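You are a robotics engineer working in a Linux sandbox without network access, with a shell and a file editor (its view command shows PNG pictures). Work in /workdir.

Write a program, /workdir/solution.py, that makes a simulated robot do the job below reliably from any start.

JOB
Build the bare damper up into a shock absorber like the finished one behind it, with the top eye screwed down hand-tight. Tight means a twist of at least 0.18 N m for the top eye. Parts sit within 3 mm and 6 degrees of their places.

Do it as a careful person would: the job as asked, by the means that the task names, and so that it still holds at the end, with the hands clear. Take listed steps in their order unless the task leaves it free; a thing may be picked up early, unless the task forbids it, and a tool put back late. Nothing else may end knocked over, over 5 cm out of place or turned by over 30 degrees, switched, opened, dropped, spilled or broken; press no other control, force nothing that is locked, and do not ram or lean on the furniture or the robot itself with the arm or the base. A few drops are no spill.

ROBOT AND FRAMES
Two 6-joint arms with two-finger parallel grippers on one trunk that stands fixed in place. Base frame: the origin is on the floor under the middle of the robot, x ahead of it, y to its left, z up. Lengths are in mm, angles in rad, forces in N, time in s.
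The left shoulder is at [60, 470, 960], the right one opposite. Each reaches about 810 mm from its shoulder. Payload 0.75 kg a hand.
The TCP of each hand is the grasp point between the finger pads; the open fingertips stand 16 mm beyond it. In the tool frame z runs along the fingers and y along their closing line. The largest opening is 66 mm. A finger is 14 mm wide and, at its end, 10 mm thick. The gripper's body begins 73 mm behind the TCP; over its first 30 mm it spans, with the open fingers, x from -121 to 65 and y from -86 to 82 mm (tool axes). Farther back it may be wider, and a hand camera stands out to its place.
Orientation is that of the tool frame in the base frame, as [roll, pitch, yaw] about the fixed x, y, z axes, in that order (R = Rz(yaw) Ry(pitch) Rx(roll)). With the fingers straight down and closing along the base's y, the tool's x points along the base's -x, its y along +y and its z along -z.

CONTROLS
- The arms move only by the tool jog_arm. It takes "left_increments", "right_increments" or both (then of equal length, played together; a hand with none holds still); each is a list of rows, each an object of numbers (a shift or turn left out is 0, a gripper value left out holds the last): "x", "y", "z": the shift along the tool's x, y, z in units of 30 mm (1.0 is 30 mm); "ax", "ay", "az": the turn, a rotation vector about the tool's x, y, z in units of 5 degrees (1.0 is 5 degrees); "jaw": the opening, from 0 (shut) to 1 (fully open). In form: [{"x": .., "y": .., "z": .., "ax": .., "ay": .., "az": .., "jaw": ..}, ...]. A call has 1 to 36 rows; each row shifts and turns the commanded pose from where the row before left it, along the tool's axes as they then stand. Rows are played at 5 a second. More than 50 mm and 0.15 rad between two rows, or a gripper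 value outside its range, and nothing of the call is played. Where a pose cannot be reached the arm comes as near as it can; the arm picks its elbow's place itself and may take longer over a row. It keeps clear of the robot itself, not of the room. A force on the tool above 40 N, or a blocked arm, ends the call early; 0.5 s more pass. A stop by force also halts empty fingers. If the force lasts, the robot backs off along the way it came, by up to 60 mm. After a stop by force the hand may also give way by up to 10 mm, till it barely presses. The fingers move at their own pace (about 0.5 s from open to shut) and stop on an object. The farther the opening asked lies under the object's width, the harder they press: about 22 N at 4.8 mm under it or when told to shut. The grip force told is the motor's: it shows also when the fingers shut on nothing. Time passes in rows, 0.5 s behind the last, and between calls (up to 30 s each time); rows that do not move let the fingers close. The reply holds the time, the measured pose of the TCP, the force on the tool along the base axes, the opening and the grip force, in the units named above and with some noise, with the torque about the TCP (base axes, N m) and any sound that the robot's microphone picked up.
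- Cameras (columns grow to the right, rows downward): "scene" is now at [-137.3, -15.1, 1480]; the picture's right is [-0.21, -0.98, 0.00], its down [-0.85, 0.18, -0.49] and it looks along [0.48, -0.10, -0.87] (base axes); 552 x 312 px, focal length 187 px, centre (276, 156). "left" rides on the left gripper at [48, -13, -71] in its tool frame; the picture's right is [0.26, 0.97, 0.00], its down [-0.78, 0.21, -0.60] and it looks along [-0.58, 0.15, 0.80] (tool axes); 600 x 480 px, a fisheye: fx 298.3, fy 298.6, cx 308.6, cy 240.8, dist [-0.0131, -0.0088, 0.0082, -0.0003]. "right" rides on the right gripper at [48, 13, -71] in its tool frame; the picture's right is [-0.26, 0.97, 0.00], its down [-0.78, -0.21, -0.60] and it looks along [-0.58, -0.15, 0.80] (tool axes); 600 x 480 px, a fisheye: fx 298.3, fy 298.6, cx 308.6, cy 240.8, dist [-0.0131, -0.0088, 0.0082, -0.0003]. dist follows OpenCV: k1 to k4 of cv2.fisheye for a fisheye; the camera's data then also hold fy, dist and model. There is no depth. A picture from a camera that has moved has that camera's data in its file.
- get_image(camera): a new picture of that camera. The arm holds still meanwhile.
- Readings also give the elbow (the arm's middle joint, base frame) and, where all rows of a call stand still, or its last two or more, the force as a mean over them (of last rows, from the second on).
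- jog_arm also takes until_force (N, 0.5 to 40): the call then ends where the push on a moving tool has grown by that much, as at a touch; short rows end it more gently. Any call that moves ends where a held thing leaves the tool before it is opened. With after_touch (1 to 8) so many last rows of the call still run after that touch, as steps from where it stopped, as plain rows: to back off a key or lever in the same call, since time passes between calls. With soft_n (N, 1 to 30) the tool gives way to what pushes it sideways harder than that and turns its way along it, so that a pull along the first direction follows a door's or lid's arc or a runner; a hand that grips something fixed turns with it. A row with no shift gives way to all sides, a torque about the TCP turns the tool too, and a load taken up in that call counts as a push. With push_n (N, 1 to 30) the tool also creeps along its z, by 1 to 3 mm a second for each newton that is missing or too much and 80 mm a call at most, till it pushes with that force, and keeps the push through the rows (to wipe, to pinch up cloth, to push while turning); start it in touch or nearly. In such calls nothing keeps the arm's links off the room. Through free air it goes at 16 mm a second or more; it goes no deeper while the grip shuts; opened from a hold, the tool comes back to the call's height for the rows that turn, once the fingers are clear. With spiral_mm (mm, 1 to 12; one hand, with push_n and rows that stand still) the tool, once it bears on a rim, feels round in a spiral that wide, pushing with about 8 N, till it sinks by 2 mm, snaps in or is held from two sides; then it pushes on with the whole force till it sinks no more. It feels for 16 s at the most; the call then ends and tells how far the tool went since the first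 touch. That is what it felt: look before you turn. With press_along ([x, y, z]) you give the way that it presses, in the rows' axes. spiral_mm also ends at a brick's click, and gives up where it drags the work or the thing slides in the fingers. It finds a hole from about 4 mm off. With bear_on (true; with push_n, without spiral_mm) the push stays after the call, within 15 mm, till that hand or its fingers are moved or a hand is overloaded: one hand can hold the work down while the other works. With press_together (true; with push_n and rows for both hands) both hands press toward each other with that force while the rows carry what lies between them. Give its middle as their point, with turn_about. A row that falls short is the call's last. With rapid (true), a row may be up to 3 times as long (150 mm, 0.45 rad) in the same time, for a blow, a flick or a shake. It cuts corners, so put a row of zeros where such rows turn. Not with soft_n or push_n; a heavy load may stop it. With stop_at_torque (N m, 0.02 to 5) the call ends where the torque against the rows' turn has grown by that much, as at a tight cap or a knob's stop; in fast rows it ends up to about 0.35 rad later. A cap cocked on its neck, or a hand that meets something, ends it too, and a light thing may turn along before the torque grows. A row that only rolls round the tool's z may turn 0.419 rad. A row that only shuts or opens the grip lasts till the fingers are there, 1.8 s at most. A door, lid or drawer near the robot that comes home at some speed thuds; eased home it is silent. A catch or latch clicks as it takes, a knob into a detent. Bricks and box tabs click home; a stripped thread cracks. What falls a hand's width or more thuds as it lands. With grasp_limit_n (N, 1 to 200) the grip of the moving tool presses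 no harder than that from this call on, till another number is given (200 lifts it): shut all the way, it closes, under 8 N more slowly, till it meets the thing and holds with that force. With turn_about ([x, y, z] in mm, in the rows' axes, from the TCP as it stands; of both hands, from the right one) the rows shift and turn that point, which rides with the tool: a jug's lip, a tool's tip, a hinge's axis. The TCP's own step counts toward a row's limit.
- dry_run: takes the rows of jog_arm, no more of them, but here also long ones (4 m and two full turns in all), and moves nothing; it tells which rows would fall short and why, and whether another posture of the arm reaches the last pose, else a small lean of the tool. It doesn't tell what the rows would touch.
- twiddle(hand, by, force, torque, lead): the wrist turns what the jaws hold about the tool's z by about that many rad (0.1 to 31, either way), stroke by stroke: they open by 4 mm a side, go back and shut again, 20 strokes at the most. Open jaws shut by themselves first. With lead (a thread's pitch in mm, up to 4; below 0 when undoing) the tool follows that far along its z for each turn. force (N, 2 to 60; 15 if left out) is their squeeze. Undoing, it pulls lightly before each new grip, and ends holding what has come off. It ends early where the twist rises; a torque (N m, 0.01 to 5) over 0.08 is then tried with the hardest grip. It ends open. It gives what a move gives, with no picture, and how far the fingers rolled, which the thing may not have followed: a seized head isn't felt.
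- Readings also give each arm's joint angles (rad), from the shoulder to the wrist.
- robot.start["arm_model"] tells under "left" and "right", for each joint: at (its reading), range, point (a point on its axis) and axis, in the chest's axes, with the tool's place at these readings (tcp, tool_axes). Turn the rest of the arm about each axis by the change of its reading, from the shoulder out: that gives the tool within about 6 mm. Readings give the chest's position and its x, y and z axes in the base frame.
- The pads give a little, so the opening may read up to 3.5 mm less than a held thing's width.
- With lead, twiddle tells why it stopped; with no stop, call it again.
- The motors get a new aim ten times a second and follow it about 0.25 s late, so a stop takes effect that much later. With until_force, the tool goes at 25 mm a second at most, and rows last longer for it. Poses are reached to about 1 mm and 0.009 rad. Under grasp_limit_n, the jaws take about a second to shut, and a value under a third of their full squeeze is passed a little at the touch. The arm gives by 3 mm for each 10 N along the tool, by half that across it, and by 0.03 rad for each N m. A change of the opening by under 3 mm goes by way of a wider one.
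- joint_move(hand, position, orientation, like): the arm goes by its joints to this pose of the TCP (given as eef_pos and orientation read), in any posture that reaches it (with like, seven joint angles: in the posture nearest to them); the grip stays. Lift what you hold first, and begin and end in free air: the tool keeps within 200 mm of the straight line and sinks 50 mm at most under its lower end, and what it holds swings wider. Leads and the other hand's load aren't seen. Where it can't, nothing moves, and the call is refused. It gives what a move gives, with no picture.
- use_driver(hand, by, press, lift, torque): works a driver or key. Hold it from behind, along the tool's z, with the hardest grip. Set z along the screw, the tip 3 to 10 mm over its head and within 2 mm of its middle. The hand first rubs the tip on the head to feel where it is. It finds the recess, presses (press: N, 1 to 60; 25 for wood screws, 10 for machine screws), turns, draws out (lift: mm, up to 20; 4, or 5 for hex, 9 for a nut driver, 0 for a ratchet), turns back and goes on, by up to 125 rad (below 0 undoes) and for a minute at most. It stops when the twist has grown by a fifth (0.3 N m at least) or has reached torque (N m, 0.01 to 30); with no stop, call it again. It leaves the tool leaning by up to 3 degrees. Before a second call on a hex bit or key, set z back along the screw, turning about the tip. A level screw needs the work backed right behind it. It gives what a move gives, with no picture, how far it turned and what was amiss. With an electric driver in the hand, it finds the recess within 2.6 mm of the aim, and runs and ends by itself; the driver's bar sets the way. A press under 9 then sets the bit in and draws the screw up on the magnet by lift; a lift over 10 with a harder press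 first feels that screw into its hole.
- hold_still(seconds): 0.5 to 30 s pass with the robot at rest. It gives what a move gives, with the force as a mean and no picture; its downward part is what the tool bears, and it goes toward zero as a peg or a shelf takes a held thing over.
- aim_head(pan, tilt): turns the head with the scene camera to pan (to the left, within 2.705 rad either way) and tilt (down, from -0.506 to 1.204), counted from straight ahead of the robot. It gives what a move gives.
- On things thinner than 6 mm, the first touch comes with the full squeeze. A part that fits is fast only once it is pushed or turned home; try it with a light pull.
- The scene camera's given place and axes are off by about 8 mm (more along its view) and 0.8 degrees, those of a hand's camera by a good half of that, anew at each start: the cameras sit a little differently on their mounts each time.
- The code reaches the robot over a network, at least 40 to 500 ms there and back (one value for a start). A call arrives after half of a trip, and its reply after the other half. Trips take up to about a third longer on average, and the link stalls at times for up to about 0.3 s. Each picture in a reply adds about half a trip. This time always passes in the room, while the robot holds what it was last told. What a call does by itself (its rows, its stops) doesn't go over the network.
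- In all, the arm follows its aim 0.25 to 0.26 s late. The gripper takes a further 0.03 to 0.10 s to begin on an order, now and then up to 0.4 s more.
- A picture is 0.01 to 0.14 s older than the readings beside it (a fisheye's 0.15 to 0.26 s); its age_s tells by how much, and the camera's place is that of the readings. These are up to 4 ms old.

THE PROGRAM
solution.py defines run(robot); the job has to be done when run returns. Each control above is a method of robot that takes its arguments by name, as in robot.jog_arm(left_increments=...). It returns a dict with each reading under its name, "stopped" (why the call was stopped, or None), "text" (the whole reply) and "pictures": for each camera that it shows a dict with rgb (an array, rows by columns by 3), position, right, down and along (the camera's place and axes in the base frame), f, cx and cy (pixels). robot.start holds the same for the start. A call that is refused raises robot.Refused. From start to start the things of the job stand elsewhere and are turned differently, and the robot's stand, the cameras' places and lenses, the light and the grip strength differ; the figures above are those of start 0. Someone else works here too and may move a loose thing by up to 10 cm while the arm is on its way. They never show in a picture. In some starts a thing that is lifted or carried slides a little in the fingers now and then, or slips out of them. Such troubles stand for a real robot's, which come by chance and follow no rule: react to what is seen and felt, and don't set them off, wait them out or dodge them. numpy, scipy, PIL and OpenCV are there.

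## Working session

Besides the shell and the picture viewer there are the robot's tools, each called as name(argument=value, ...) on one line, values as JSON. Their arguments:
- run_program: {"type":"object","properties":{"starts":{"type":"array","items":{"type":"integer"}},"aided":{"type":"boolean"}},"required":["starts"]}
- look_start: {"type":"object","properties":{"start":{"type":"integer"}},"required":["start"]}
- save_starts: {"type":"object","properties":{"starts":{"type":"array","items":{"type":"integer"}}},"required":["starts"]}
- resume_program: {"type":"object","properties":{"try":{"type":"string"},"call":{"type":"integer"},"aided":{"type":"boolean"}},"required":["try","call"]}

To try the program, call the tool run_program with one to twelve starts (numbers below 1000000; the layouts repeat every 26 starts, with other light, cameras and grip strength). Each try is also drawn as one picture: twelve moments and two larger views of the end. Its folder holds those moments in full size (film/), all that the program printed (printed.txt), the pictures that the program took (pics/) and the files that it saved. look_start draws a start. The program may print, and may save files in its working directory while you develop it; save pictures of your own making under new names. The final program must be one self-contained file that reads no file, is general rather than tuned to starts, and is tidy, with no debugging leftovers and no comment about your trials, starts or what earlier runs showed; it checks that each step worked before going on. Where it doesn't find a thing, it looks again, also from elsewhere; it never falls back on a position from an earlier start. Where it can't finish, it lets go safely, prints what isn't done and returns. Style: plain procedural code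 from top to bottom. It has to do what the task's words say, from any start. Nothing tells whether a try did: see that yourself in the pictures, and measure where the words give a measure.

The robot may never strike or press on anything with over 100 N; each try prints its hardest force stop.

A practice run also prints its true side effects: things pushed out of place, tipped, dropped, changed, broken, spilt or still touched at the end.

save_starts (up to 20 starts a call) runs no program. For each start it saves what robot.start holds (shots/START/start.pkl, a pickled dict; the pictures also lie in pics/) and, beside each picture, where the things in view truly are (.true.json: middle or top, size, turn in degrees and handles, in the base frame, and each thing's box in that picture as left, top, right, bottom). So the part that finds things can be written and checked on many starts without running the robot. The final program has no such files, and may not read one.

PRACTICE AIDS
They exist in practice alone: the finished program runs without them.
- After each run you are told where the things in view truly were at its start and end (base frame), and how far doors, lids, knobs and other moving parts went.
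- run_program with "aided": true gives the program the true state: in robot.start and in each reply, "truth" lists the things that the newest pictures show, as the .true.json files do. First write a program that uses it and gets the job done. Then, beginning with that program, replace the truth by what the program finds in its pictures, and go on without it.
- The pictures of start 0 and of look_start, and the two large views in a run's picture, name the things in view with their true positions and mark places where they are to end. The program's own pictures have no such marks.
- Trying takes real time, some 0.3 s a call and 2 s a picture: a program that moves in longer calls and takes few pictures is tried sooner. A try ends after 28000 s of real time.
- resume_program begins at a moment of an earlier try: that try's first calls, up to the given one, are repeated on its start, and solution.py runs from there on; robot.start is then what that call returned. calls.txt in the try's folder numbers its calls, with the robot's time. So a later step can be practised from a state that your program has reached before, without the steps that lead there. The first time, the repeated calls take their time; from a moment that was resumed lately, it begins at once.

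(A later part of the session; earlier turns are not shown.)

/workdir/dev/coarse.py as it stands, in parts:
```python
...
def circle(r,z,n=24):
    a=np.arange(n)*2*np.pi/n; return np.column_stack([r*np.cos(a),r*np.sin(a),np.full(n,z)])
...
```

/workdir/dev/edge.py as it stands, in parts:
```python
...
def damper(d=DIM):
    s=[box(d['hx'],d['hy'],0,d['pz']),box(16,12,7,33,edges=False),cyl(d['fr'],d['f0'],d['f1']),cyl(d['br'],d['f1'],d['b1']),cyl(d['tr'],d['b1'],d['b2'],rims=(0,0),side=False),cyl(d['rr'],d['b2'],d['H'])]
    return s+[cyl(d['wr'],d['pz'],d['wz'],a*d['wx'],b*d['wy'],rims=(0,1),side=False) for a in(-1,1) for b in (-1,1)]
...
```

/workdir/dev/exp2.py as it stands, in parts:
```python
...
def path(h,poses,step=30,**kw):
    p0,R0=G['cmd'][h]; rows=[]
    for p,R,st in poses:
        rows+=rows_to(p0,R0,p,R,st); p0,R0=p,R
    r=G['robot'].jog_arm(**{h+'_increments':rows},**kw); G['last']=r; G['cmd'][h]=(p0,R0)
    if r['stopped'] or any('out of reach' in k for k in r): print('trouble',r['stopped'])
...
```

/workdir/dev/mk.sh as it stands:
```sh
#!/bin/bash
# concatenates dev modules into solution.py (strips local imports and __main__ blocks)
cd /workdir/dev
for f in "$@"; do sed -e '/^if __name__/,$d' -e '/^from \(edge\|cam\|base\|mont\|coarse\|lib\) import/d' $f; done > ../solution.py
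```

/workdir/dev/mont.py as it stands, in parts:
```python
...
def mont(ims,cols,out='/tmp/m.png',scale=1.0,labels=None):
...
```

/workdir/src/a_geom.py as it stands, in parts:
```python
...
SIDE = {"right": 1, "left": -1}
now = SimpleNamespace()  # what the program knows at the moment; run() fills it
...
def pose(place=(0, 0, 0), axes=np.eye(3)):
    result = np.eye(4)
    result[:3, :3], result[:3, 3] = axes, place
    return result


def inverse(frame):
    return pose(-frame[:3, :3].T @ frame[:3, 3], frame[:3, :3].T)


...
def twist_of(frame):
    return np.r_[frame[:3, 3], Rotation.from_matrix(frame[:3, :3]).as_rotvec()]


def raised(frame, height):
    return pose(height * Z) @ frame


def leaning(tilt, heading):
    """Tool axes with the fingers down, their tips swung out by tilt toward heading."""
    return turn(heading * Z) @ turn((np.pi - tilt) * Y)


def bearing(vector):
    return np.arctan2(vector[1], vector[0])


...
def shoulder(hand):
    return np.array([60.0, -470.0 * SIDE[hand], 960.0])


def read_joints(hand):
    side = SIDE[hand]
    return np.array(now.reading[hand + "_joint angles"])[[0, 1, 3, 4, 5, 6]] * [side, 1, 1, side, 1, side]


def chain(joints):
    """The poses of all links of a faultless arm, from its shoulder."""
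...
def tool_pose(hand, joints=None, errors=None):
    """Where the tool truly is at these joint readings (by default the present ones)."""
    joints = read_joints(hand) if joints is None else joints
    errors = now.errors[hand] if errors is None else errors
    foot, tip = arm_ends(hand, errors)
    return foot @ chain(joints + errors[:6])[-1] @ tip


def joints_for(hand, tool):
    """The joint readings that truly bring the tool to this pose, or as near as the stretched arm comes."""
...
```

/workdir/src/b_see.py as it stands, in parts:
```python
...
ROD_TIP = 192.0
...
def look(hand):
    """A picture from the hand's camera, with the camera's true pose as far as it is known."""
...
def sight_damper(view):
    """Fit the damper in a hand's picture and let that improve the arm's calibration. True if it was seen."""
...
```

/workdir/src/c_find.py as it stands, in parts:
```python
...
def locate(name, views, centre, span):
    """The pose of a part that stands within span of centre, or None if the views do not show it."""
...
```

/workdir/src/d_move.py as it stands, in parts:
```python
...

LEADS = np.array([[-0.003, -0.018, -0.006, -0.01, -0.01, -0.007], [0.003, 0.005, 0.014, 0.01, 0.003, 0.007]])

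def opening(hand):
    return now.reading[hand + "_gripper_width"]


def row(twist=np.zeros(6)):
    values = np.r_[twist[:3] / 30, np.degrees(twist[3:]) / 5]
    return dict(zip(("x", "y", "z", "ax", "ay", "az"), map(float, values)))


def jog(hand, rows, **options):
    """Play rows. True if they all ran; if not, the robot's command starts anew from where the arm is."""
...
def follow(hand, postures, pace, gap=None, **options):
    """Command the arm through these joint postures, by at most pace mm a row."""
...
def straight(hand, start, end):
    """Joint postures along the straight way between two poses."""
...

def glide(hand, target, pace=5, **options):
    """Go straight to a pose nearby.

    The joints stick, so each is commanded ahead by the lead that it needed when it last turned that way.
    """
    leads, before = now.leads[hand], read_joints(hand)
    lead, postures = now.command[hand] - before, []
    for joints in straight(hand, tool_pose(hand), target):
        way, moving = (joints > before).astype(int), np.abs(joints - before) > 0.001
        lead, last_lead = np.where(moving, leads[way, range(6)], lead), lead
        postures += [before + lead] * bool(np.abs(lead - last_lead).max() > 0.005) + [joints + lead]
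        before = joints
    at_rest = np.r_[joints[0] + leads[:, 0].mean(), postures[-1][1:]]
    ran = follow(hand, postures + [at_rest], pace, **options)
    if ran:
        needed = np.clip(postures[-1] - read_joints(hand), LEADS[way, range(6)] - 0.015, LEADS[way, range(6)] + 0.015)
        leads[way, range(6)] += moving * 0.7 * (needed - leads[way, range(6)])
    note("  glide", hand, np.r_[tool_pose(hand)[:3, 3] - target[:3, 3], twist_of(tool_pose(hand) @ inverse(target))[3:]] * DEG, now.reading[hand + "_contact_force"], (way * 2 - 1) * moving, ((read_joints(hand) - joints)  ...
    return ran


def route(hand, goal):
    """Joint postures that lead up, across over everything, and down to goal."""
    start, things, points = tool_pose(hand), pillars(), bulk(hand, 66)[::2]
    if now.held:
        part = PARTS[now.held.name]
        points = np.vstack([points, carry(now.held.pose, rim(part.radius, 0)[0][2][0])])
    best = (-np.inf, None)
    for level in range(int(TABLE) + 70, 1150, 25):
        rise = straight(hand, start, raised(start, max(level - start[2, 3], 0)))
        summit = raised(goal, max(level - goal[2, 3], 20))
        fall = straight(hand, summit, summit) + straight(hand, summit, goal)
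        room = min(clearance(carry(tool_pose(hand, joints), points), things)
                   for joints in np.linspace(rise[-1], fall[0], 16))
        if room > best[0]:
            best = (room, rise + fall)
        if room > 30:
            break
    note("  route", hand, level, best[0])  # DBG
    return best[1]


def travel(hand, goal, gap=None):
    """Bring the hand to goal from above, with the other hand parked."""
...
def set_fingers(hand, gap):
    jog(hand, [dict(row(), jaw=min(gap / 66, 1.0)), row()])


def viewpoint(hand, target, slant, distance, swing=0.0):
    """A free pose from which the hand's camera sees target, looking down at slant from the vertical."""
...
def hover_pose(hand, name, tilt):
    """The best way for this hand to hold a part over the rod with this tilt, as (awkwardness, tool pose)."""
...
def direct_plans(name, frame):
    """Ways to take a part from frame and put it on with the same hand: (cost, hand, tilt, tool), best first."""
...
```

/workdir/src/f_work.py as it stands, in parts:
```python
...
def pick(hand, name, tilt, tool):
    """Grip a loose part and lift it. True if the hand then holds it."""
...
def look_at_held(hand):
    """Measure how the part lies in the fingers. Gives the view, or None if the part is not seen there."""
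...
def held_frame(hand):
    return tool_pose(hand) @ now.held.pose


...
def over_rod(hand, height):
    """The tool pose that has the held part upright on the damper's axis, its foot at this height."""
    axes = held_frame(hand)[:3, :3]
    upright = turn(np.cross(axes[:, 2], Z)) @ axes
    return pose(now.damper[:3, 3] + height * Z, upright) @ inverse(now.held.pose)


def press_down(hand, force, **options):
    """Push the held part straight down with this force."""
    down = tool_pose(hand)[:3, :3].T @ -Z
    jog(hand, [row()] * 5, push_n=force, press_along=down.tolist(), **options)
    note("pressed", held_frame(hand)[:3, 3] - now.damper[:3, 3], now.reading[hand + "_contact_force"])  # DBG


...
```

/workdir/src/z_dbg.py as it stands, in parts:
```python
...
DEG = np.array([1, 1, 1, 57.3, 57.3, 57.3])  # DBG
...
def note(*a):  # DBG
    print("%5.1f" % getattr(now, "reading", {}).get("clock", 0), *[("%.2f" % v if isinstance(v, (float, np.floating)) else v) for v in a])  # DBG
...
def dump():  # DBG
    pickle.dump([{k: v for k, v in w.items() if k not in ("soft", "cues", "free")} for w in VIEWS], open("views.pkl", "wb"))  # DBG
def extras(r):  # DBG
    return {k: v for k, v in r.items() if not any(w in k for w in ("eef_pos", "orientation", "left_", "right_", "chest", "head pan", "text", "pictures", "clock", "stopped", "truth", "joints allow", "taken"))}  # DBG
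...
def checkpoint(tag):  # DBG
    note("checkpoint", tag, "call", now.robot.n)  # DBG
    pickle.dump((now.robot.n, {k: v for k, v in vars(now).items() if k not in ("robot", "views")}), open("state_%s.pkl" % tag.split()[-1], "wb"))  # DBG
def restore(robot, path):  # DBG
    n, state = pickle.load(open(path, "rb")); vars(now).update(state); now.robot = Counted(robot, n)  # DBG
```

View /workdir/start0/pics/000_scene.png

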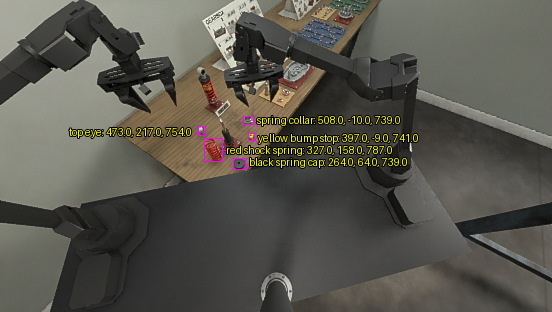

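```bash
cd /workdir; cat src/mk.sh; ls runs runs/011_start2 dev; cat runs/011_start2/printed.txt | cut -c1-260 | tail -90; cat dev/t3.py dev/t4.py dev/t10.py
```

```text
#!/bin/bash
# mk.sh last.py : build the practice version of solution.py
cd /workdir/src; cat a_geom.py z_dbg.py b_see.py c_find.py d_move.py e_start.py "$@" > ../solution.py
dev:
ba0.pkl
ba0.py
base.py
cal.pkl
cam.py
coarse.py
dims.py
edge.py
exp1.py
exp2.py
fing.py
fing2.py
hand.py
kin.py
kin2.py
kin3.py
kin4.py
mk.sh
mont.py
poses.pkl
t1.py
t10.py
t11.py
t12.py
t2.py
t3.py
t4.py
t5.py
t6.py
t7.py
t8.py
t9.py

runs:
003_start1
004_start1
005_start1
006_start0
006_start10
006_start11
006_start12
006_start2
006_start3
006_start4
006_start5
006_start6
006_start7
006_start8
006_start9
007_start1
007_start20
007_start5
007_start8
008_start20
009_start1
010_start5
011_start2
012_start2

runs/011_start2:
calls.txt
film
film.png
pics
printed.txt
solution.py
state_cap.pkl
state_collar.pkl
state_eye.pkl
state_spring.pkl
state_stop.pkl
views.pkl
170.5 damper right 0.70 [-2.85 -1.13 -1.19 -0.25  0.23  0.09]
172.1   glide right [ 1.23 -3.57  3.96  0.47 -0.36  0.01] [-4.0, -8.9, -2.0]
174.7   bounce right [-4.06  5.44 10.1   0.83 -0.42  0.7 ] [0.5, 0.3, 2.3]
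176.9   bounce right [ 0.92 -0.52  0.08 -0.02  0.07 -0.2 ] [0.0, 1.4, 3.5]
182.0   jog right {'push_n': 8, 'press_along': [0.3224106402304327, -0.00041712938053883983, 0.9465998125233718], 'spiral_mm': 5} stopped in row 5 (right hand): it sank and bears again, or is held from two sides; the commanded pose is now the measured one {'th
182.0 pressed [  0.07  -0.74 170.58] [0.0, 0.5, 1.2]
182.0   truth [('eye', [351.0, 165.0, 754.0], -53.0, 0)]
182.0 picture 17 right
182.0 in hand bump stop [-0.5  -0.95  0.58 -4.91  2.41  0.01] [ 6.55  0.08 22.47] 0.68 24.60
185.5   glide right [  0.39   0.04 -13.62  -1.     0.44   0.07] [-0.4, 0.3, -4.7]
185.5   route right 975 34.55
189.8   truth [('eye', [351.0, 165.0, 754.0], -53.0, 0)]
189.8 picture 18 right
189.8 damper right 0.64 [-0.45 -0.88  0.31  0.25 -0.12  0.31]
189.8 seat bump stop [ -0.14  -0.59 116.86   0.88  -0.25  -3.35] 0.82
189.8 checkpoint spring call 64
189.8 === plan spring 0.77 left 0.00 -48.00
189.8   route right 800 60.79
196.6   route left 800 63.90
201.0   truth [('eye', [351.0, 165.0, 754.0], -53.0, 0)]
201.0 picture 19 left
201.0 close look spring [-1.68 -0.01  3.23  0.29 -0.36 28.3 ] 0.62
203.7   glide left [ 1.41 -0.98  0.99 -0.4  -0.03 -0.08] [1.6, -0.5, 3.8]
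203.7   truth [('eye', [351.0, 165.0, 754.0], -53.0, 0)]
203.7 picture 20 left
203.7 close look spring [  0.27  -0.32  -0.24   0.04  -0.11 -41.98] 0.67
206.5   glide left [ 0.6   0.03 -0.    0.49  0.21 -0.26] [2.0, -0.3, 3.3]
207.9   glide left [ 0.42 -0.25 -0.83  0.08 -0.19 -0.08] [2.1, -0.9, 2.5]
209.0 gripped spring 48.30 27.90
209.0   route left 1000 33.73
216.4   truth [('eye', [351.0, 165.0, 754.0], -53.0, 0)]
216.4 picture 21 left
216.4 in hand spring [-0.09 -0.1  -0.35 -0.02 -0.06 -2.23] [ 3.6  -0.13 95.21] 0.60 48.30
216.4 damper left 0.74 [-0.27 -0.3  -1.24  0.01  0.2   0.34]
217.8   glide left [-0.2  -0.43 -5.86  0.63  0.23  0.02] [9.3, -15.4, 2.3]
220.8   bounce left [ 2.56  1.04  1.23 -0.02 -0.02  0.41] [9.5, -16.3, 2.1]
223.4   bounce left [-0.82 -0.17  1.73  0.08  0.04 -0.17] [9.0, -13.0, 2.7]
227.4   glide left [-1.44  0.19  0.16 -0.27 -0.16 -0.01] [6.6, -11.8, -0.2]
229.0   glide left [-0.6  -1.21  8.32 -0.86 -0.51  0.01] [1.8, -2.7, 0.5]
232.2   glide left [ 0.86 -1.31  2.1  -0.03 -0.22 -0.08] [-2.3, 2.6, -1.2]
233.6   glide left [-0.58 -1.82  1.5  -0.31  0.13 -0.15] [-0.7, 0.3, 0.4]
238.5   jog left {'push_n': 8, 'press_along': [0.003544832244693417, 0.005134198710187415, 0.9999805368945746], 'spiral_mm': 4} stopped in row 5 (left hand): it sank and bears again, or is held from two sides; the commanded pose is now the measured one {'the l
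238.5 pressed [-0.83 -0.07 54.67] [3.7, -5.0, 3.4]
238.5   truth [('eye', [351.0, 165.0, 754.0], -53.0, 0)]
238.5 picture 22 left
238.5 in hand spring [-1.22  1.25  0.2   0.66  0.67 -0.34] [ 5.34  0.05 95.01] 0.40 48.30
242.5   glide left [ -0.77   2.79 -10.55   1.07   0.66   0.02] [0.1, 0.7, -5.2]
242.5   route left 975 36.81
248.1   truth [('eye', [351.0, 165.0, 754.0], -53.0, 0)]
248.1 picture 23 left
248.1 damper left 0.64 [-0.6  -0.69 -0.24 -0.13  0.09 -0.2 ]
248.1 seat spring [ -1.57   1.45  53.76  -0.13  -0.04 -11.44] 0.61
248.1 checkpoint cap call 87
248.1 === plan cap 1.49 right 22.00 84.00
248.1   route left 800 38.20
255.3   route right 800 52.57
262.3   truth [('eye', [351.0, 165.0, 754.0], -53.0, 0)]
262.3 picture 24 right
262.3 close look cap [ 0.42 -0.4   0.58 -0.03 -0.04 -3.89] 0.72
265.0   glide right [-0.96  0.04 -2.1  -0.02  0.11 -0.04] [-3.6, -5.3, 3.1]
265.0   truth [('eye', [351.0, 165.0, 754.0], -53.0, 0)]
265.0 picture 25 right
265.0 close look cap [ 0.05 -0.92  0.38 -0.02 -0.01 -1.68] 0.67
266.6   glide right [-2.38  1.42 -0.35 -0.01  0.07  0.47] [-3.5, -4.1, 3.5]
268.1   glide right [-2.37  1.96  0.02  0.12  0.03  0.65] [-5.3, -6.0, 3.7]
269.8 gripped cap 49.60 28.00
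269.8   route right 975 34.49
277.4   truth [('eye', [351.0, 165.0, 754.0], -53.0, 0)]
277.4 picture 26 right
277.4 in hand cap [ 0.12  1.78  0.21  0.68 -0.61  0.02] [ 9.24 -0.1  21.2 ] 0.78 49.60
277.4 damper right 0.58 [ 0.34 -1.19 -0.5   0.17 -0.04  0.04]
279.5   glide right [ 0.13 -0.07 -0.43  0.04 -0.08 -0.09] [1.1, 2.1, 3.2]
299.1   jog right {'push_n': 8, 'press_along': [0.37061888718838887, -0.0034774162801470836, 0.9287785247491755], 'spiral_mm': 5} None {'the right tool went since the first touch': [-0.4, -1.5, -0.2]}
299.1 pressed [ -0.23  -0.02 162.85] [8.3, 16.7, 4.3]
299.1   truth [('eye', [351.0, 165.0, 754.0], -53.0, 0)]
299.1 picture 27 right
299.1 in hand cap [ 0.04 -0.38  0.35 -2.4   0.02  0.02] [ 9.46 -0.15 20.74] 0.71 49.90
302.9   glide right [ -0.6   -1.14 -20.31  -1.97   1.41   0.05] [0.3, 1.6, -4.6]
302.9   route right 975 34.32
306.9   truth [('eye', [351.0, 165.0, 754.0], -53.0, 0)]
306.9 picture 28 right
306.9 damper right 0.58 [ 0.63  0.21 -1.1   0.66 -0.01  0.11]
306.9 seat cap [ -0.34   1.51 162.92  -0.56  -0.17  -0.31] 0.75
306.9 checkpoint top eye call 104
306.9 === plan top eye 0.36 left 0.00 -54.26
306.9   route right 800 49.51
313.1   route left 800 39.02
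318.1   truth [('eye', [399.0, 220.0, 754.0], -60.0, 0)]
318.1 picture 29 left
318.1 close look top eye [ 0.76 -1.2  -0.    0.01  0.    3.67] 0.01
import pickle,json,time,sys
src=''.join(open('/workdir/src/'+f).read() for f in ('a_geom.py','z_dbg.py','b_see.py','c_find.py','d_move.py')); exec(src)
sys.path.insert(0,'/workdir/dev'); from mont import mont
def opening(h): return now.reading[h+'_gripper_width']
class Fake:
    def get_image(s,camera): return {'pictures':{camera:s.e['pic']}}
def reset():
    now.errors={h:np.zeros(16) for h in SIDE}; now.doubt={h:np.eye(16) for h in SIDE}; now.sightings={h:[] for h in SIDE}
    now.mount={h:drawn_mount(h) for h in SIDE}; now.mount_score={h:0 for h in SIDE}; now.fitted={}; VIEWS.clear()
if __name__=='__main__':
  out={}
  for st,D in ((1,(380,-50)),(5,(330,50)),(8,(330,-50)),(20,(330,-100))):
    L=pickle.load(open(f'/workdir/runs/007_start{st}/log.pkl','rb'))['log']; reset(); now.robot=Fake(); now.damper=pose([*D,730]); V=[]
    t=time.time()
    for e in L:
        if e['cam']=='scene': continue
        now.robot.e=e; now.reading=e['read']; v=look(e['cam']); v['tag']=e['tag']
        if sight_damper(v): V.append({k:w for k,w in v.items() if k not in('soft','cues','free')})
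    print(time.time()-t,bearing(now.damper[:,0]),now.errors)
    T={t['name']:t for t in json.load(open(f'/workdir/shots/{st}/pics/000_scene.true.json'))['things']}
    out[st]=(V,now.damper,T,now.mount)
  pickle.dump(out,open('/workdir/dev/cal.pkl','wb'))
from t3 import *
out=pickle.load(open('/workdir/dev/cal.pkl','rb'))
def revive(v,mount):
    v['soft']=cv2.GaussianBlur(16*np.sqrt(v['rgb'].astype(np.float32)+8),(0,0),0.6); v['free']=clear_of_fingers(v,mount,v.get('opening',66)); return v
def crop(v,shape,frame,z=20,half=45,out=360,marks=True):
    c=project(v,carry(inverse(v['pose'])@frame,z*Z)); d=np.linalg.norm(v['pose'][:3,3]-carry(frame,z*Z)); s=out/(2*half*298/d)
    M=np.array([[s,0,out/2-s*c[0]],[0,s,out/2-s*c[1]]]); im=cv2.warpAffine(v['rgb'],M,(out,out),flags=cv2.INTER_CUBIC)
    if marks:
        eye=carry(inverse(frame),v['pose'][:3,3]); P=outline(shape,eye)[0]; P=P[~hidden(shape,P,eye)]
        for u in project(v,carry(inverse(v['pose'])@frame,P))@M[:,:2].T+M[:,2]: cv2.circle(im,(int(u[0]*16),int(u[1]*16)),14,(0,255,0),-1,cv2.LINE_AA,4)
    return im[::-1,::-1].copy()
NAMES={'collar':'spring collar','bump stop':'yellow bump stop','spring':'red shock spring','cap':'black spring cap','top eye':'top eye'}
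def truth(T,D,name):
    t=T[NAMES[name]]; return D@pose(np.r_[t['centre'][:2],730]-D[:3,3],turn(np.radians(t['yaw'])*Z))
if __name__=='__main__':
  ims=[]
  for st,(V,D,T,mount) in out.items():
    for name in ('spring','top eye'):
        F=truth(T,D,name); z=55 if name=='spring' else 24
        def good(v):
            P=carry(F,np.array([[0,0,0],[0,0,z],[0,0,2*z]])); revive(v,mount[v['hand']]); return sample(cv2.erode(v['free'],np.ones((31,31))),project(v,carry(inverse(v['pose']),P))).min()>.9 and not hidden(placed(D,DAMPER),P,v['pose'][:3,3]).any()
        W=sorted(filter(good,V),key=lambda v:np.linalg.norm(v['pose'][:3,3]-F[:3,3]))
        if not W: continue
        f,s,_=best_fit(W[:1],SHAPES[name],[F@pose(axes=turn(a*Z)) for a in (np.arange(12)*np.pi/6 if name=='spring' else [0])],np.diag([3,3,1,1e-3,1e-3,.3]),(4,3,2,1.5,1,.8))
        print(st,name,len(W),s,twist_of(inverse(F)@f)*DEG); ims.append(crop(W[0],SHAPES[name],f,z,z*1.4,400))
  mont(ims,4)
from t3 import *
NAMES={'collar':'spring collar','bump stop':'yellow bump stop','spring':'red shock spring','cap':'black spring cap','top eye':'top eye'}
DAM={0:(380,95),1:(380,-50),2:(330,50),3:(330,-150),4:(380,-100),5:(330,50),6:(430,-50),7:(330,-100),8:(330,-50),9:(380,-150),10:(380,0),11:(380,100),12:(430,-150),13:(430,50),14:(330,-50),15:(330,-100),16:(330,-200),17:(330,-100),18:(330,50),19:(380,100),20:(330,-100),21:(430,-100),22:(330,-150),23:(330,-150),24:(380,-100),25:(380,-100)}
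def setup(st):
    reset(); now.parked={h:True for h in SIDE}; now.held=None
    now.damper=pose([*DAM[st],730],turn((np.pi/4 if st==0 else 0)*Z)); now.finished=[now.damper@pose((234,-154,0))]
    T={t['name']:t for t in json.load(open(f'/workdir/shots/{st}/pics/000_scene.true.json'))['things']}
    now.loose={n:pose([*T[k]['centre'][:2],730],turn(np.radians(T[k]['yaw'])*Z)) for n,k in NAMES.items()}
if __name__=='__main__':
  t=time.time()
  for st in range(26):
    setup(st); s=[]
    for n in PARTS:
        p=direct_plans(n,now.loose[n]); 
        s.append('%s %s%2d c%4.1f r%3d'%(n[:3],p[0][1][0],np.degrees(p[0][2])+.1,p[0][0],clearance(carry(p[0][3],bulk(p[0][1],grip_gap(n))),pillars(n))) if p else n+' NOHOVER')
        del now.loose[n]; now.fitted[n]=pose(PARTS[n].seat*Z)
    print('%2d'%st,' | '.join(s))
  print(time.time()-t)
```

```bash
cd /workdir; cat src/p_mot.py; grep -v "picture\|route\|truth\|candidate" runs/012_start2/printed.txt | cut -c1-220 | tail -60; head -5 runs/011_start2/calls.txt | cut -c1-300; tail -5 runs/011_start2/calls.txt | cut -c1-300
```

```text
def run(robot):
    begin(robot); h = "right"; rng = np.random.default_rng(0)
    follow("left", straight("left", tool_pose("left"), rest_pose("left")), 40)
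    for p, tilt, az in (([330, -100, 1010], 0, .9), ([400, -30, 1010], .4, 1.4), ([380, -330, 900], 0, 0)):
        T = pose(p, leaning(tilt, az))
        follow(h, straight(h, tool_pose(h), raised(T, 70)) + straight(h, raised(T, 70), raised(T, 45)), 30); print(p)
        for dz in (20, 8, 2, 0, -30, 10, 10, 0):
            glide(h, pose([*rng.normal(0, 1.5, 2), dz]) @ T)
        print(now.leads[h] * 1000)
[330, -100, 1010]
 12.1   glide right [-1.64  2.07 -0.96  0.6   0.27  0.36] [5.7, 9.1, 1.2] [-1 -1  1  1 -1 -1] [  1  -2   6  10 -10  -5]
 14.3   glide right [-0.34 -1.07 -0.39 -0.18 -0.01 -0.17] [-0.2, 0.0, 2.1] [-1  1  1 -1 -1  1] [ 0 -2  5 -2  0  3]
 15.9   glide right [-0.27  0.11 -0.09 -0.09 -0.08 -0.05] [0.2, 0.3, 2.9] [ 1  0  1  1 -1  0] [ 1  0  0 -2  0  2]
 17.3   glide right [-1.34  0.92  0.54  0.45 -0.12 -0.18] [-5.2, -5.3, -1.7] [-1  1 -1  1 -1 -1] [ 2 -6  7  3 -9  5]
 20.9   glide right [ 0.89 -1.76 -3.09 -0.72  0.03  0.17] [1.6, 2.3, 2.2] [ 0  1  1 -1 -1 -1] [-1  6  2 -7  3 -3]
 24.6   glide right [-0.01 -0.74  1.73  0.43  0.04 -0.29] [0.1, 1.4, -4.1] [ 1 -1 -1  1  1  1] [-3 -7  4  5 -3  2]
 26.1   glide right [ 0.47 -3.34 -1.56 -0.58  0.42 -0.23] [7.0, 8.5, 1.9] [ 1  0  1 -1  0  1] [-5  0  5  0  7 -1]
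 27.9   glide right [ 0.69 -0.72  0.63  0.01 -0.15  0.18] [0.5, -0.1, 2.5] [ 1  1  1  0 -1 -1] [-1 -2  1 -2 -1 -4]
[[ -5.45 -12.23 -14.1   -3.7    0.74  -2.32]
 [  8.65   8.01   1.51  -1.2    5.29   4.33]]
[400, -30, 1010]
 34.7   glide right [-0.82 -0.23 -3.04 -0.02  0.09 -0.24] [10.3, 10.9, 2.7] [ 0 -1  1  1 -1 -1] [  1  -3  15   0 -12   3]
 36.7   glide right [-0.95 -0.65  0.34 -0.13  0.11  0.  ] [0.5, 1.2, 3.2] [ 0  1  1  1 -1 -1] [ 1 -2  2  0  3  1]
 38.3   glide right [-1.03  0.75  0.48  0.01 -0.06  0.49] [-0.3, 0.7, 1.4] [ 1  1  1  1 -1 -1] [ 2  0 -2  2  2 -7]
 40.1   glide right [-0.09  0.2  -1.52 -0.16  0.06  0.12] [5.7, 6.5, 0.0] [-1 -1  1  0 -1  1] [ 1  3 -1 -1  1 -2]
 42.9   glide right [ 0.03 -0.91  1.55 -0.07  0.02 -0.29] [1.0, 0.1, 2.9] [-1  1  1  1 -1 -1] [ 0 -3  0 -3  3  6]
 46.3   glide right [-1.01 -0.23 -1.94 -0.55  0.23 -0.18] [0.2, 0.5, -3.1] [ 1 -1 -1 -1  1  1] [ 3  4 -2 -6  7  8]
 48.3   glide right [ 1.79  1.4  -0.59  0.1   0.01  0.18] [-6.2, -6.5, -2.2] [-1  1 -1  1 -1 -1] [ -2   9 -12   3   3  -5]
 50.1   glide right [ 1.76 -0.08  0.11  0.08 -0.21 -0.01] [8.7, 11.2, 2.7] [ 1 -1  1  0 -1 -1] [-2  2 -3 -1 -2 -3]
[[ -4.36 -15.89  -4.23   0.57  -3.76   0.02]
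 [  6.87   5.48   3.28  -1.76   0.6   -0.34]]
[380, -330, 900]
 60.2   glide right [-0.78  1.89  0.3   1.01 -0.16  0.24] [-1.0, -0.3, 1.9] [ 1  1  1 -1 -1  1] [ -3  -6   7  17 -10 -15]
 62.0   glide right [-0.79  1.59 -0.15  0.36  0.06  0.26] [0.7, 0.9, 2.7] [ 1  1  1 -1 -1  1] [ 2 -1  2  7 -2 -6]
 63.6   glide right [ 1.54 -1.05  0.53 -0.08 -0.2  -0.6 ] [0.8, -1.2, 2.2] [-1  1  1 -1 -1  1] [-3  0 -3 -3  0  9]
 65.0   glide right [-2.99 -0.16 -2.34  0.19  0.8  -0.23] [-5.8, -2.1, -0.3] [ 1  1 -1  1 -1 -1] [-2  3  6 10  3 -3]
 67.6   glide right [-0.28  0.17  0.35  0.25  0.01  0.12] [0.4, 0.3, 2.8] [ 1  1  1 -1 -1  1] [-2 -2  2  5 -1 -7]
 71.2   glide right [ 0.72  0.44  1.01  0.29 -0.29 -0.25] [0.2, -0.9, -4.7] [-1 -1 -1 -1  1  0] [-1 -3  0  3 -4  2]
 72.6   glide right [ 0.78 -0.51  3.01 -0.15 -0.54  0.19] [8.4, 3.2, -0.7] [-1 -1  1 -1  1 -1] [ 1 -8 -1 -7  1  1]
 74.6   glide right [-0.64  2.93  0.13  0.51  0.07 -0.06] [0.9, 0.0, 3.3] [ 1  1  1  1 -1  1] [ 3  0 -1 10 -2 -1]
[[ -2.33  -8.36  -8.38 -14.83   4.37   1.16]
 [  7.77   9.69   1.36  -4.71   2.34  13.24]]
1 8.0 s jog_arm
2 9.6 s jog_arm
3 15.6 s jog_arm
4 16.8 s aim_head
5 16.8 s get_image
103 306.9 s jog_arm
104 307.1 s get_image
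105 313.1 s jog_arm
106 318.1 s jog_arm
107 318.2 s get_image
```

```bash
cd /workdir/src; python3 - <<'E'
import re
s=open('d_move.py').read()
a=s.index('def glide('); b=s.index('def route(')
s=s[:a]+'''def glide(hand, target, pace=5, **options):
    """Go straight to a pose nearby.

    The joints stick, so each is commanded ahead by the lead that it needed when it last turned that way.
    """
    leads, start = now.leads[hand], read_joints(hand)
    lead, stuck_at, way, postures = now.command[hand] - start, start, np.zeros(6, int), []
    for joints in straight(hand, tool_pose(hand), target):
        moving = np.abs(joints - stuck_at) > 0.0025
        way = np.where(moving, joints > stuck_at, way)
        lead, last_lead = np.where(moving, leads[way, range(6)], lead), lead
        postures += [stuck_at + lead] * bool(np.abs(lead - last_lead).max() > 0.005) + [joints + lead]
        stuck_at = np.where(moving, joints, stuck_at)
    at_rest = np.r_[joints[0] + leads[:, 0].mean(), postures[-1][1:]]
    ran = follow(hand, postures + [at_rest], pace, **options)
    if ran:
        usual, telling = LEADS[way, range(6)], (joints - start) * (2 * way - 1) > 0.012
        needed = np.clip(postures[-1] - read_joints(hand), usual - 0.012, usual + 0.012)
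        leads[way, range(6)] += telling * 0.6 * (needed - leads[way, range(6)])
    note("  glide", hand, np.r_[tool_pose(hand)[:3, 3] - target[:3, 3], twist_of(tool_pose(hand) @ inverse(target))[3:]] * DEG, now.reading[hand + "_contact_force"], ((joints - start) * 1000).round().astype(int), ((read_joints(hand) - joints) * 1000).round().astype(int))  # DBG
    return ran


'''+s[b:]
s=s.replace("LEADS = np.array([[-0.003, -0.018, -0.006, -0.01, -0.01, -0.007], [0.003, 0.005, 0.014, 0.01, 0.003, 0.007]])","LEADS = np.array([[-0.004, -0.014, -0.007, -0.004, -0.003, -0.003], [0.004, 0.005, 0.005, 0.002, 0.003, 0.003]])")
open('d_move.py','w').write(s)
E
cat > p_eye.py <<'E'


def say(hand, tag):
    r = now.reading; t = tool_pose(hand)
    note(tag, "tool", t[:3, 3] - now.damper[:3, 3], "lean", np.degrees(t[:2, 2]), "q5 %.2f" % read_joints(hand)[5], "F", r[hand + "_contact_force"], "T", r[hand + "_torque"], "w", opening(hand), r["stopped"], extras(r))

def run(robot):
    restore(robot, "/workdir/runs/011_start2/state_eye.pkl")
    now.leads = {hand: LEADS.copy() for hand in SIDE}
    name = "top eye"
    try:
        cost, hand, tilt, tool = direct_plans(name, now.loose[name])[0]
        if not pick(hand, name, tilt, tool):
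            old = now.loose.pop(name)[:3, 3]
            travel(hand, viewpoint(hand, old, 0.4, 330), 66)
            now.loose[name] = locate(name, [look(hand)], old, 130)
            cost, hand, tilt, tool = direct_plans(name, now.loose[name])[0]
            note("plan", cost, hand)
            if not pick(hand, name, tilt, tool): return
        tool = hover_pose(hand, name, 0)[1]
        j = joints_for(hand, tool); j[5] = -2.6
        travel(hand, raised(tool_pose(hand, j), 20))
        view = look_at_held(hand)
        sight_damper(view)
        checkpoint("hover")
        glide(hand, over_rod(hand, ROD_TIP + 20))
        glide(hand, over_rod(hand, ROD_TIP + 8))
        say(hand, "hover"); note(held_frame(hand)[:3, 3] - now.damper[:3, 3])
        press_down(hand, 6, spiral_mm=4)
        say(hand, "pressed")
        look_at_held(hand)
        checkpoint("pressed")
        for k in range(6):
            jog(hand, [row(np.r_[0, 0, 0, 0, 0, 0.22])] * 4, push_n=5, stop_at_torque=0.3)
            say(hand, "turn")
        look(hand)
        checkpoint("turned")
    finally:
        dump()
E
./mk.sh f_work.py p_eye.py
```

```text
(no output)
```

resume_program(try="011_start2", call=104, aided=true)

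```text
start 2: the program ran to its end; ended at 369 s after 26 calls; force stops 0; side effects: sh eye is still touched; picture: runs/013_start2/film.png
truly, at the start (base frame, mm): spring collar middle [258.0, 138.0, 739.0], turned 12.0 degrees; yellow bump stop middle [433.0, 4.0, 741.0], turned -76.0 degrees; red shock spring middle [304.0, 241.0, 787.0], turned -1.0 degrees; black spring cap middle [369.0, -73.0, 739.0], turned -111.0 degrees; top eye middle [351.0, 165.0, 754.0], turned -53.0 degrees; silver gear shaft middle [370.0, -315.0, 777.0], turned 90.0 degrees; small red-sealed bearing middle [285.0, -315.0, 742.0], turned 90.0 degrees
truly, at the end (base frame, mm): spring collar middle [330.0, 51.0, 783.0], turned -69.0 degrees; yellow bump stop middle [330.0, 50.0, 856.0], turned -79.0 degrees; red shock spring middle [330.0, 51.0, 839.0], turned -13.0 degrees; black spring cap middle [330.0, 50.0, 900.0], turned -137.0 degrees; top eye middle [330.0, 50.0, 937.0], turned 153.0 degrees; brown gear shaft middle [370.0, -379.0, 777.0], turned 90.0 degrees; silver gear shaft middle [370.0, -315.0, 777.0], turned 90.0 degrees; large red-sealed bearing middle [285.0, -379.0, 744.0], turned 90.0 degrees; shaft block middle [325.0, -347.0, 742.0], turned -90.0 degrees; small red-sealed bearing middle [285.0, -315.0, 742.0], turned 90.0 degrees; small silver gear middle [495.0, -420.0, 740.0], turned 70.0 degrees; medium brown gear middle [495.0, -335.0, 740.0], turned -120.0 degrees; large brown gear middle [495.0, -510.0, 740.0], turned -52.0 degrees; long gear tray middle [495.0, -555.0, 735.0], turned -90.0 degrees; large silver gear middle [495.0, -595.0, 740.0], turned -137.0 degrees
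2.0, 983.0], 94.0, 0)]
338.3 picture 4 left
338.3 in hand top eye [ 0.68  0.11 -0.24  0.26 -0.1  -0.29] [-0.64 -0.12 38.93] 0.59 20.90
338.3 damper left 0.70 [-0.03  0.88 -0.66  0.27  0.35 -0.27]
338.3 checkpoint hover call 119
341.5   glide left [-0.44  2.32  0.39 -0.53  0.01  0.6 ] [-0.7, -1.1, 1.5] [ -4  23  31  -4 -37  -3] [  4 -16  25  -5 -17  -7]
343.3   glide left [ 1.18  3.62 -5.57  0.25 -0.19  0.66] [-1.8, 5.0, 0.4] [ -4  19  10   5 -21  -4] [  4  -7  30   5 -21  -8]
343.3 hover tool [  1.13   3.   233.36] lean [0.12 0.23] q5 -2.62 F [-1.8, 5.0, 0.4] T [-0.04, 0.08, -0.12] w 20.90 None {}
343.3 [  1.31   3.79 194.43]
360.5   jog left {'push_n': 6, 'press_along': [0.0038403643356512574, 0.002243443494879692, 0.9999901092326139], 'spiral_mm': 4} None {'the left tool went since the first touch': [2.0, -0.9, 0.0]}
360.5 pressed [  3.74   0.95 194.79] [8.4, -9.3, 10.4]
360.5 pressed tool [  2.79   0.95 233.72] lean [ 1.28 -0.95] q5 -2.64 F [8.4, -9.3, 10.4] T [-0.01, 0.11, -0.06] w 20.90 None {'the left tool went since the first touch': [2.0, -0.9, 0.0]}
360.5   truth [('eye', [334.0, 51.0, 945.0], 96.0, 1)]
360.5 picture 5 left
360.5 in hand top eye [ 0.62  0.08  1.68  0.07  0.03 -0.02] [-0.01 -0.2  37.25] 0.58 20.90
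360.5 checkpoint pressed call 123
362.0   jog left {'push_n': 5, 'stop_at_torque': 0.3} None {}
362.0 turn tool [ -2.41   1.38 231.08] lean [ 1.04 -0.43] q5 -1.78 F [3.1, -0.6, 1.7] T [-0.19, -0.11, 0.06] w 20.90 None {}
363.4   jog left {'push_n': 5, 'stop_at_torque': 0.3} None {}
363.4 turn tool [ -1.48   1.54 226.33] lean [ 1.1  -0.61] q5 -0.90 F [4.2, -4.3, 12.1] T [-0.01, 0.15, 0.09] w 20.90 None {}
364.8   jog left {'push_n': 5, 'stop_at_torque': 0.3} None {}
364.8 turn tool [ -1.16   2.11 225.74] lean [ 1.1  -0.36] q5 -0.02 F [5.1, -5.8, 10.2] T [-0.18, 0.33, 0.06] w 20.90 None {}
366.2   jog left {'push_n': 5, 'stop_at_torque': 0.3} None {}
366.2 turn tool [  0.03   1.71 225.76] lean [ 1.21 -0.46] q5 0.86 F [5.5, -4.7, 13.5] T [0.0, 0.5, 0.16] w 20.90 None {}
367.6   jog left {'push_n': 5, 'stop_at_torque': 0.3} None {}
367.6 turn tool [ -0.05   1.1  225.76] lean [ 1.32 -0.55] q5 1.75 F [1.3, -0.7, 5.7] T [0.03, 0.08, 0.14] w 20.90 None {}
369.0   jog left {'push_n': 5, 'stop_at_torque': 0.3} None {}
369.0 turn tool [ -0.47   0.42 225.76] lean [ 1.35 -0.79] q5 2.62 F [-0.5, 2.4, 5.3] T [-0.22, -0.03, 0.08] w 20.90 None {}
369.0   truth [('eye', [330.0, 50.0, 937.0], 153.0, 0)]
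369.0 picture 6 left
369.0 checkpoint turned call 130
```

```bash
cd /workdir; head -40 runs/013_start2/printed.txt | cut -c1-250; cat dev/mont.py; cat > dev/vw.py <<'E'
import pickle,sys,cv2,numpy as np
sys.path.insert(0,'/workdir/dev'); from mont import mont
V=pickle.load(open(f'/workdir/runs/{sys.argv[1]}/views.pkl','rb')); ims=[]
for n in map(int,sys.argv[2].split(',')):
    v=V[n]; im=cv2.resize(v['rgb'],None,fx=2,fy=2,interpolation=cv2.INTER_CUBIC)
    if len(sys.argv)<4 or sys.argv[3]!='0':
      for P in v['marks']:
        for u in P: cv2.circle(im,(int((u[0]*2+.5)*16),int((u[1]*2+.5)*16)),12,(0,255,0),-1,cv2.LINE_AA,4)
    if v.get('hand'): im=im[::-1,::-1].copy()
    im=cv2.resize(im,(800,640),interpolation=cv2.INTER_AREA); cv2.putText(im,str(n),(10,30),0,1,(255,255,0),2); ims.append(im)
mont(ims,2 if len(ims)<5 else 3)
E
python3 dev/vw.py 013_start2 3,4,5,6
```

```text
306.9   route right 800 49.51
307.1   route left 800 39.02
312.3   truth [('eye', [399.0, 220.0, 754.0], -60.0, 0)]
312.3 picture 0 left
312.3 close look top eye [ 0.54 -0.26 -0.06 -0.    0.   -0.69] 0.01
312.3   route left 850 37.91
315.6   truth [('eye', [399.0, 220.0, 754.0], -60.0, 0)]
315.6 picture 1 left
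315.6   candidate top eye [408.68 207.83 730.  ] 120.24 1.06 0.67
315.6 plan 0.10 left
315.6   route left 800 64.70
319.5   truth [('eye', [399.0, 220.0, 754.0], -60.0, 0)]
319.5 picture 2 left
319.5 close look top eye [ 1.35  1.44  2.14 -0.08  0.   -1.83] 0.80
322.5   glide left [ 1.3  -0.26 -1.81 -1.01 -0.35  0.21] [2.0, -1.2, 2.5] [  1  76  20  13 -80  29] [  6  -1  10 -13 -25  11]
322.5   truth [('eye', [399.0, 220.0, 754.0], -60.0, 0)]
322.5 picture 3 left
322.5 close look top eye [ 0.16 -0.02  1.09 -0.1  -0.08 -0.  ] 0.76
325.0   glide left [ 0.77 -0.79 -1.15 -0.73 -0.06 -0.09] [-1.9, 0.6, 1.5] [ -6  56  -1  13 -39 -11] [  4   1   3 -13 -13  15]
326.6   glide left [-0.34  1.39 -1.01 -0.08  0.3  -0.37] [-1.9, 1.3, 2.7] [ -4  13  -2  13  -2 -15] [ 4  1  2 -6  0 15]
327.8 gripped top eye 20.90 28.00
327.8   route left 925 35.97
338.3   truth [('eye', [332.0, 52.0, 983.0], 94.0, 0)]
338.3 picture 4 left
338.3 in hand top eye [ 0.68  0.11 -0.24  0.26 -0.1  -0.29] [-0.64 -0.12 38.93] 0.59 20.90
338.3 damper left 0.70 [-0.03  0.88 -0.66  0.27  0.35 -0.27]
338.3 checkpoint hover call 119
341.5   glide left [-0.44  2.32  0.39 -0.53  0.01  0.6 ] [-0.7, -1.1, 1.5] [ -4  23  31  -4 -37  -3] [  4 -16  25  -5 -17  -7]
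343.3   glide left [ 1.18  3.62 -5.57  0.25 -0.19  0.66] [-1.8, 5.0, 0.4] [ -4  19  10   5 -21  -4] [  4  -7  30   5 -21  -8]
343.3 hover tool [  1.13   3.   233.36] lean [0.12 0.23] q5 -2.62 F [-1.8, 5.0, 0.4] T [-0.04, 0.08, -0.12] w 20.90 None {}
343.3 [  1.31   3.79 194.43]
360.5   jog left {'push_n': 6, 'press_along': [0.0038403643356512574, 0.002243443494879692, 0.9999901092326139], 'spiral_mm': 4} None {'the left tool went since the first touch': [2.0, -0.9, 0.0]}
360.5 pressed [  3.74   0.95 194.79] [8.4, -9.3, 10.4]
360.5 pressed tool [  2.79   0.95 233.72] lean [ 1.28 -0.95] q5 -2.64 F [8.4, -9.3, 10.4] T [-0.01, 0.11, -0.06] w 20.90 None {'the left tool went since the first touch': [2.0, -0.9, 0.0]}
360.5   truth [('eye', [334.0, 51.0, 945.0], 96.0, 1)]
360.5 picture 5 left
360.5 in hand top eye [ 0.62  0.08  1.68  0.07  0.03 -0.02] [-0.01 -0.2  37.25] 0.58 20.90
360.5 checkpoint pressed call 123
362.0   jog left {'push_n': 5, 'stop_at_torque': 0.3} None {}
362.0 turn tool [ -2.41   1.38 231.08] lean [ 1.04 -0.43] q5 -1.78 F [3.1, -0.6, 1.7] T [-0.19, -0.11, 0.06] w 20.90 None {}
import sys,pickle,numpy as np,cv2
def mont(ims,cols,out='/tmp/m.png',scale=1.0,labels=None):
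    ims=[cv2.resize(i,None,fx=scale,fy=scale,interpolation=cv2.INTER_AREA if scale<1 else cv2.INTER_CUBIC) if scale!=1 else i.copy() for i in ims]
    h=max(i.shape[0] for i in ims); w=max(i.shape[1] for i in ims)
    rows=(len(ims)+cols-1)//cols
    W=np.zeros((rows*h,cols*w,3),np.uint8)
    for k,i in enumerate(ims):
        i=np.ascontiguousarray(i)
        if labels: cv2.putText(i,str(labels[k]),(4,16),cv2.FONT_HERSHEY_SIMPLEX,0.5,(0,255,0),1,cv2.LINE_AA)
        W[(k//cols)*h:(k//cols)*h+i.shape[0],(k%cols)*w:(k%cols)*w+i.shape[1]]=i
    cv2.imwrite(out,W[...,::-1])
if __name__=='__main__':
    L=pickle.load(open(sys.argv[1]+'/log.pkl','rb'))['log']
    idx=eval(sys.argv[2]); cols=int(sys.argv[3]); sc=float(sys.argv[4]) if len(sys.argv)>4 else 1
    mont([L[i]['pic']['rgb'] for i in idx],cols,sys.argv[5] if len(sys.argv)>5 else '/tmp/m.png',sc,[f"{i} {L[i]['cam']} {L[i]['tag']}" for i in idx])
```

View /tmp/m.png

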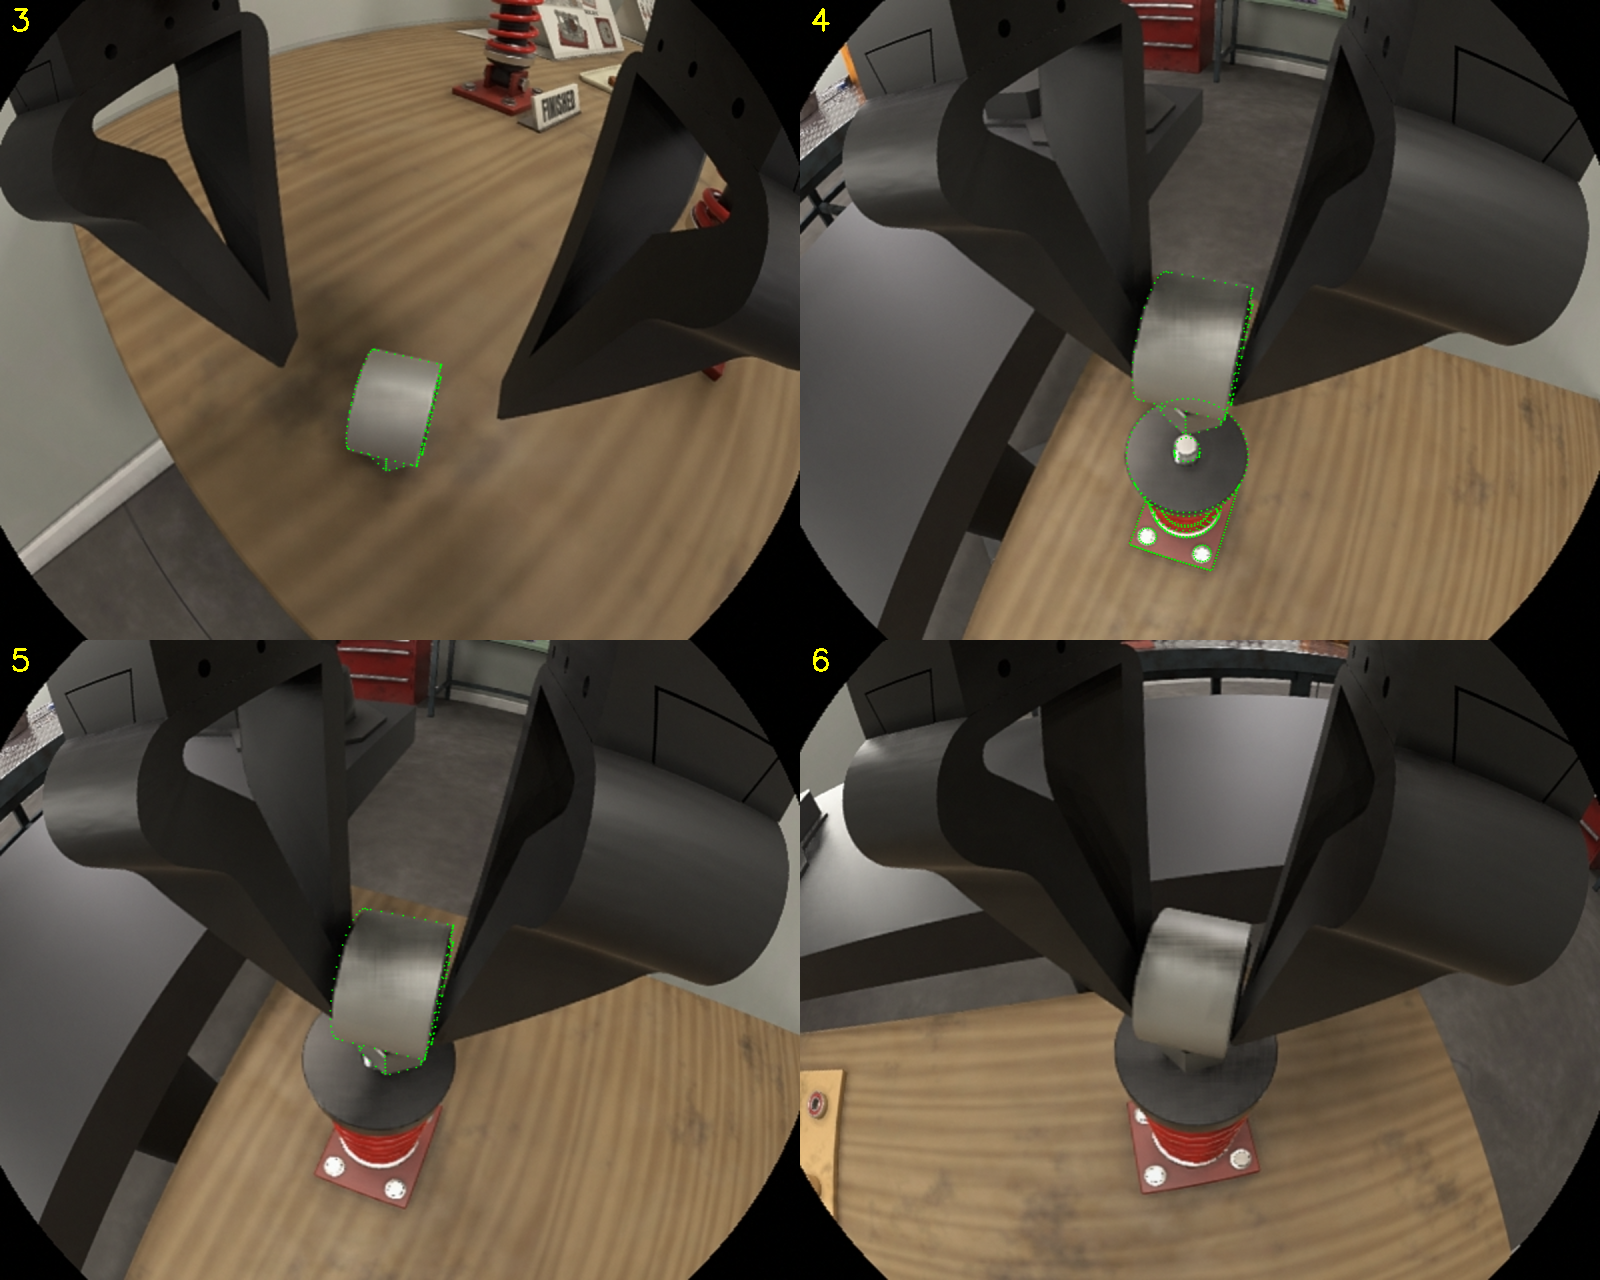

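```bash
cd /workdir/src; python3 - <<'E'
import pickle
s=pickle.load(open('/workdir/shots/2/start.pkl','rb'))
for j in s['arm_model']['left']['joints'] if isinstance(s['arm_model']['left'],dict) and 'joints' in s['arm_model']['left'] else [s['arm_model']['left']]: print(j)
E
cat > p_eye2.py <<'E'


def say(hand, tag):
    r = now.reading; t = tool_pose(hand)
    note(tag, "tool", t[:3, 3] - now.damper[:3, 3], "lean", np.degrees(t[:2, 2]), "q5 %.2f" % read_joints(hand)[5], "F", r[hand + "_contact_force"], "T", r[hand + "_torque"], "w", opening(hand), r[hand + "_gripper_force"], r["stopped"], extras(r))

def place_joints(hand, joints):
    end = pose(shoulder(hand)) @ chain(joints)[-1]
    now.reading = now.robot.joint_move(hand=hand, position=end[:3, 3].tolist(), orientation=Rotation.from_matrix(end[:3, :3]).as_euler("xyz").tolist(), like=list(now.reading[hand + "_joint angles"]))
    now.command[hand] = joints
    note("joint_move", ((read_joints(hand) - joints) * 1000).round().astype(int))

def run(robot):
    restore(robot, "/workdir/runs/013_start2/state_turned.pkl")
    hand = "left"; now.held = None
    try:
        set_fingers(hand, 60)
        print(now.robot.dry_run(left_increments=[row()])["text"])
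        j = read_joints(hand)
        t = tool_pose(hand); T = pose(now.damper[:3, 3] + 222 * Z, leaning(0, bearing(-t[:, 0])))
        place_joints(hand, joints_for(hand, T)); print(now.reading["text"])
        say(hand, "synced")
        first = True
        for k in range(12):
            jog(hand, [dict(row(), jaw=0.9)] + [row(np.r_[0, 0, 0, 0, 0, -np.pi / 8])] * 8 + [row()])
            say(hand, "back")
            set_fingers(hand, 0)
            say(hand, "shut")
            ran = jog(hand, [row(np.r_[0, 0, 0, 0, 0, np.pi / 16])] * 16, stop_at_torque=0.25)
            say(hand, "turn")
            look(hand)
            if not ran: break
        checkpoint("tight")
        for k in range(8):
            jog(hand, [row(np.r_[0, 0, 0, 0, 0, 0.04])] + [row()] * 3)
            say(hand, "more")
        look(hand)
        print(now.reading["text"])
    finally:
        dump()
E
./mk.sh f_work.py p_eye2.py
```

```text
Traceback (most recent call last):
  File "<stdin>", line 3, in <module>
KeyError: 'arm_model'
```

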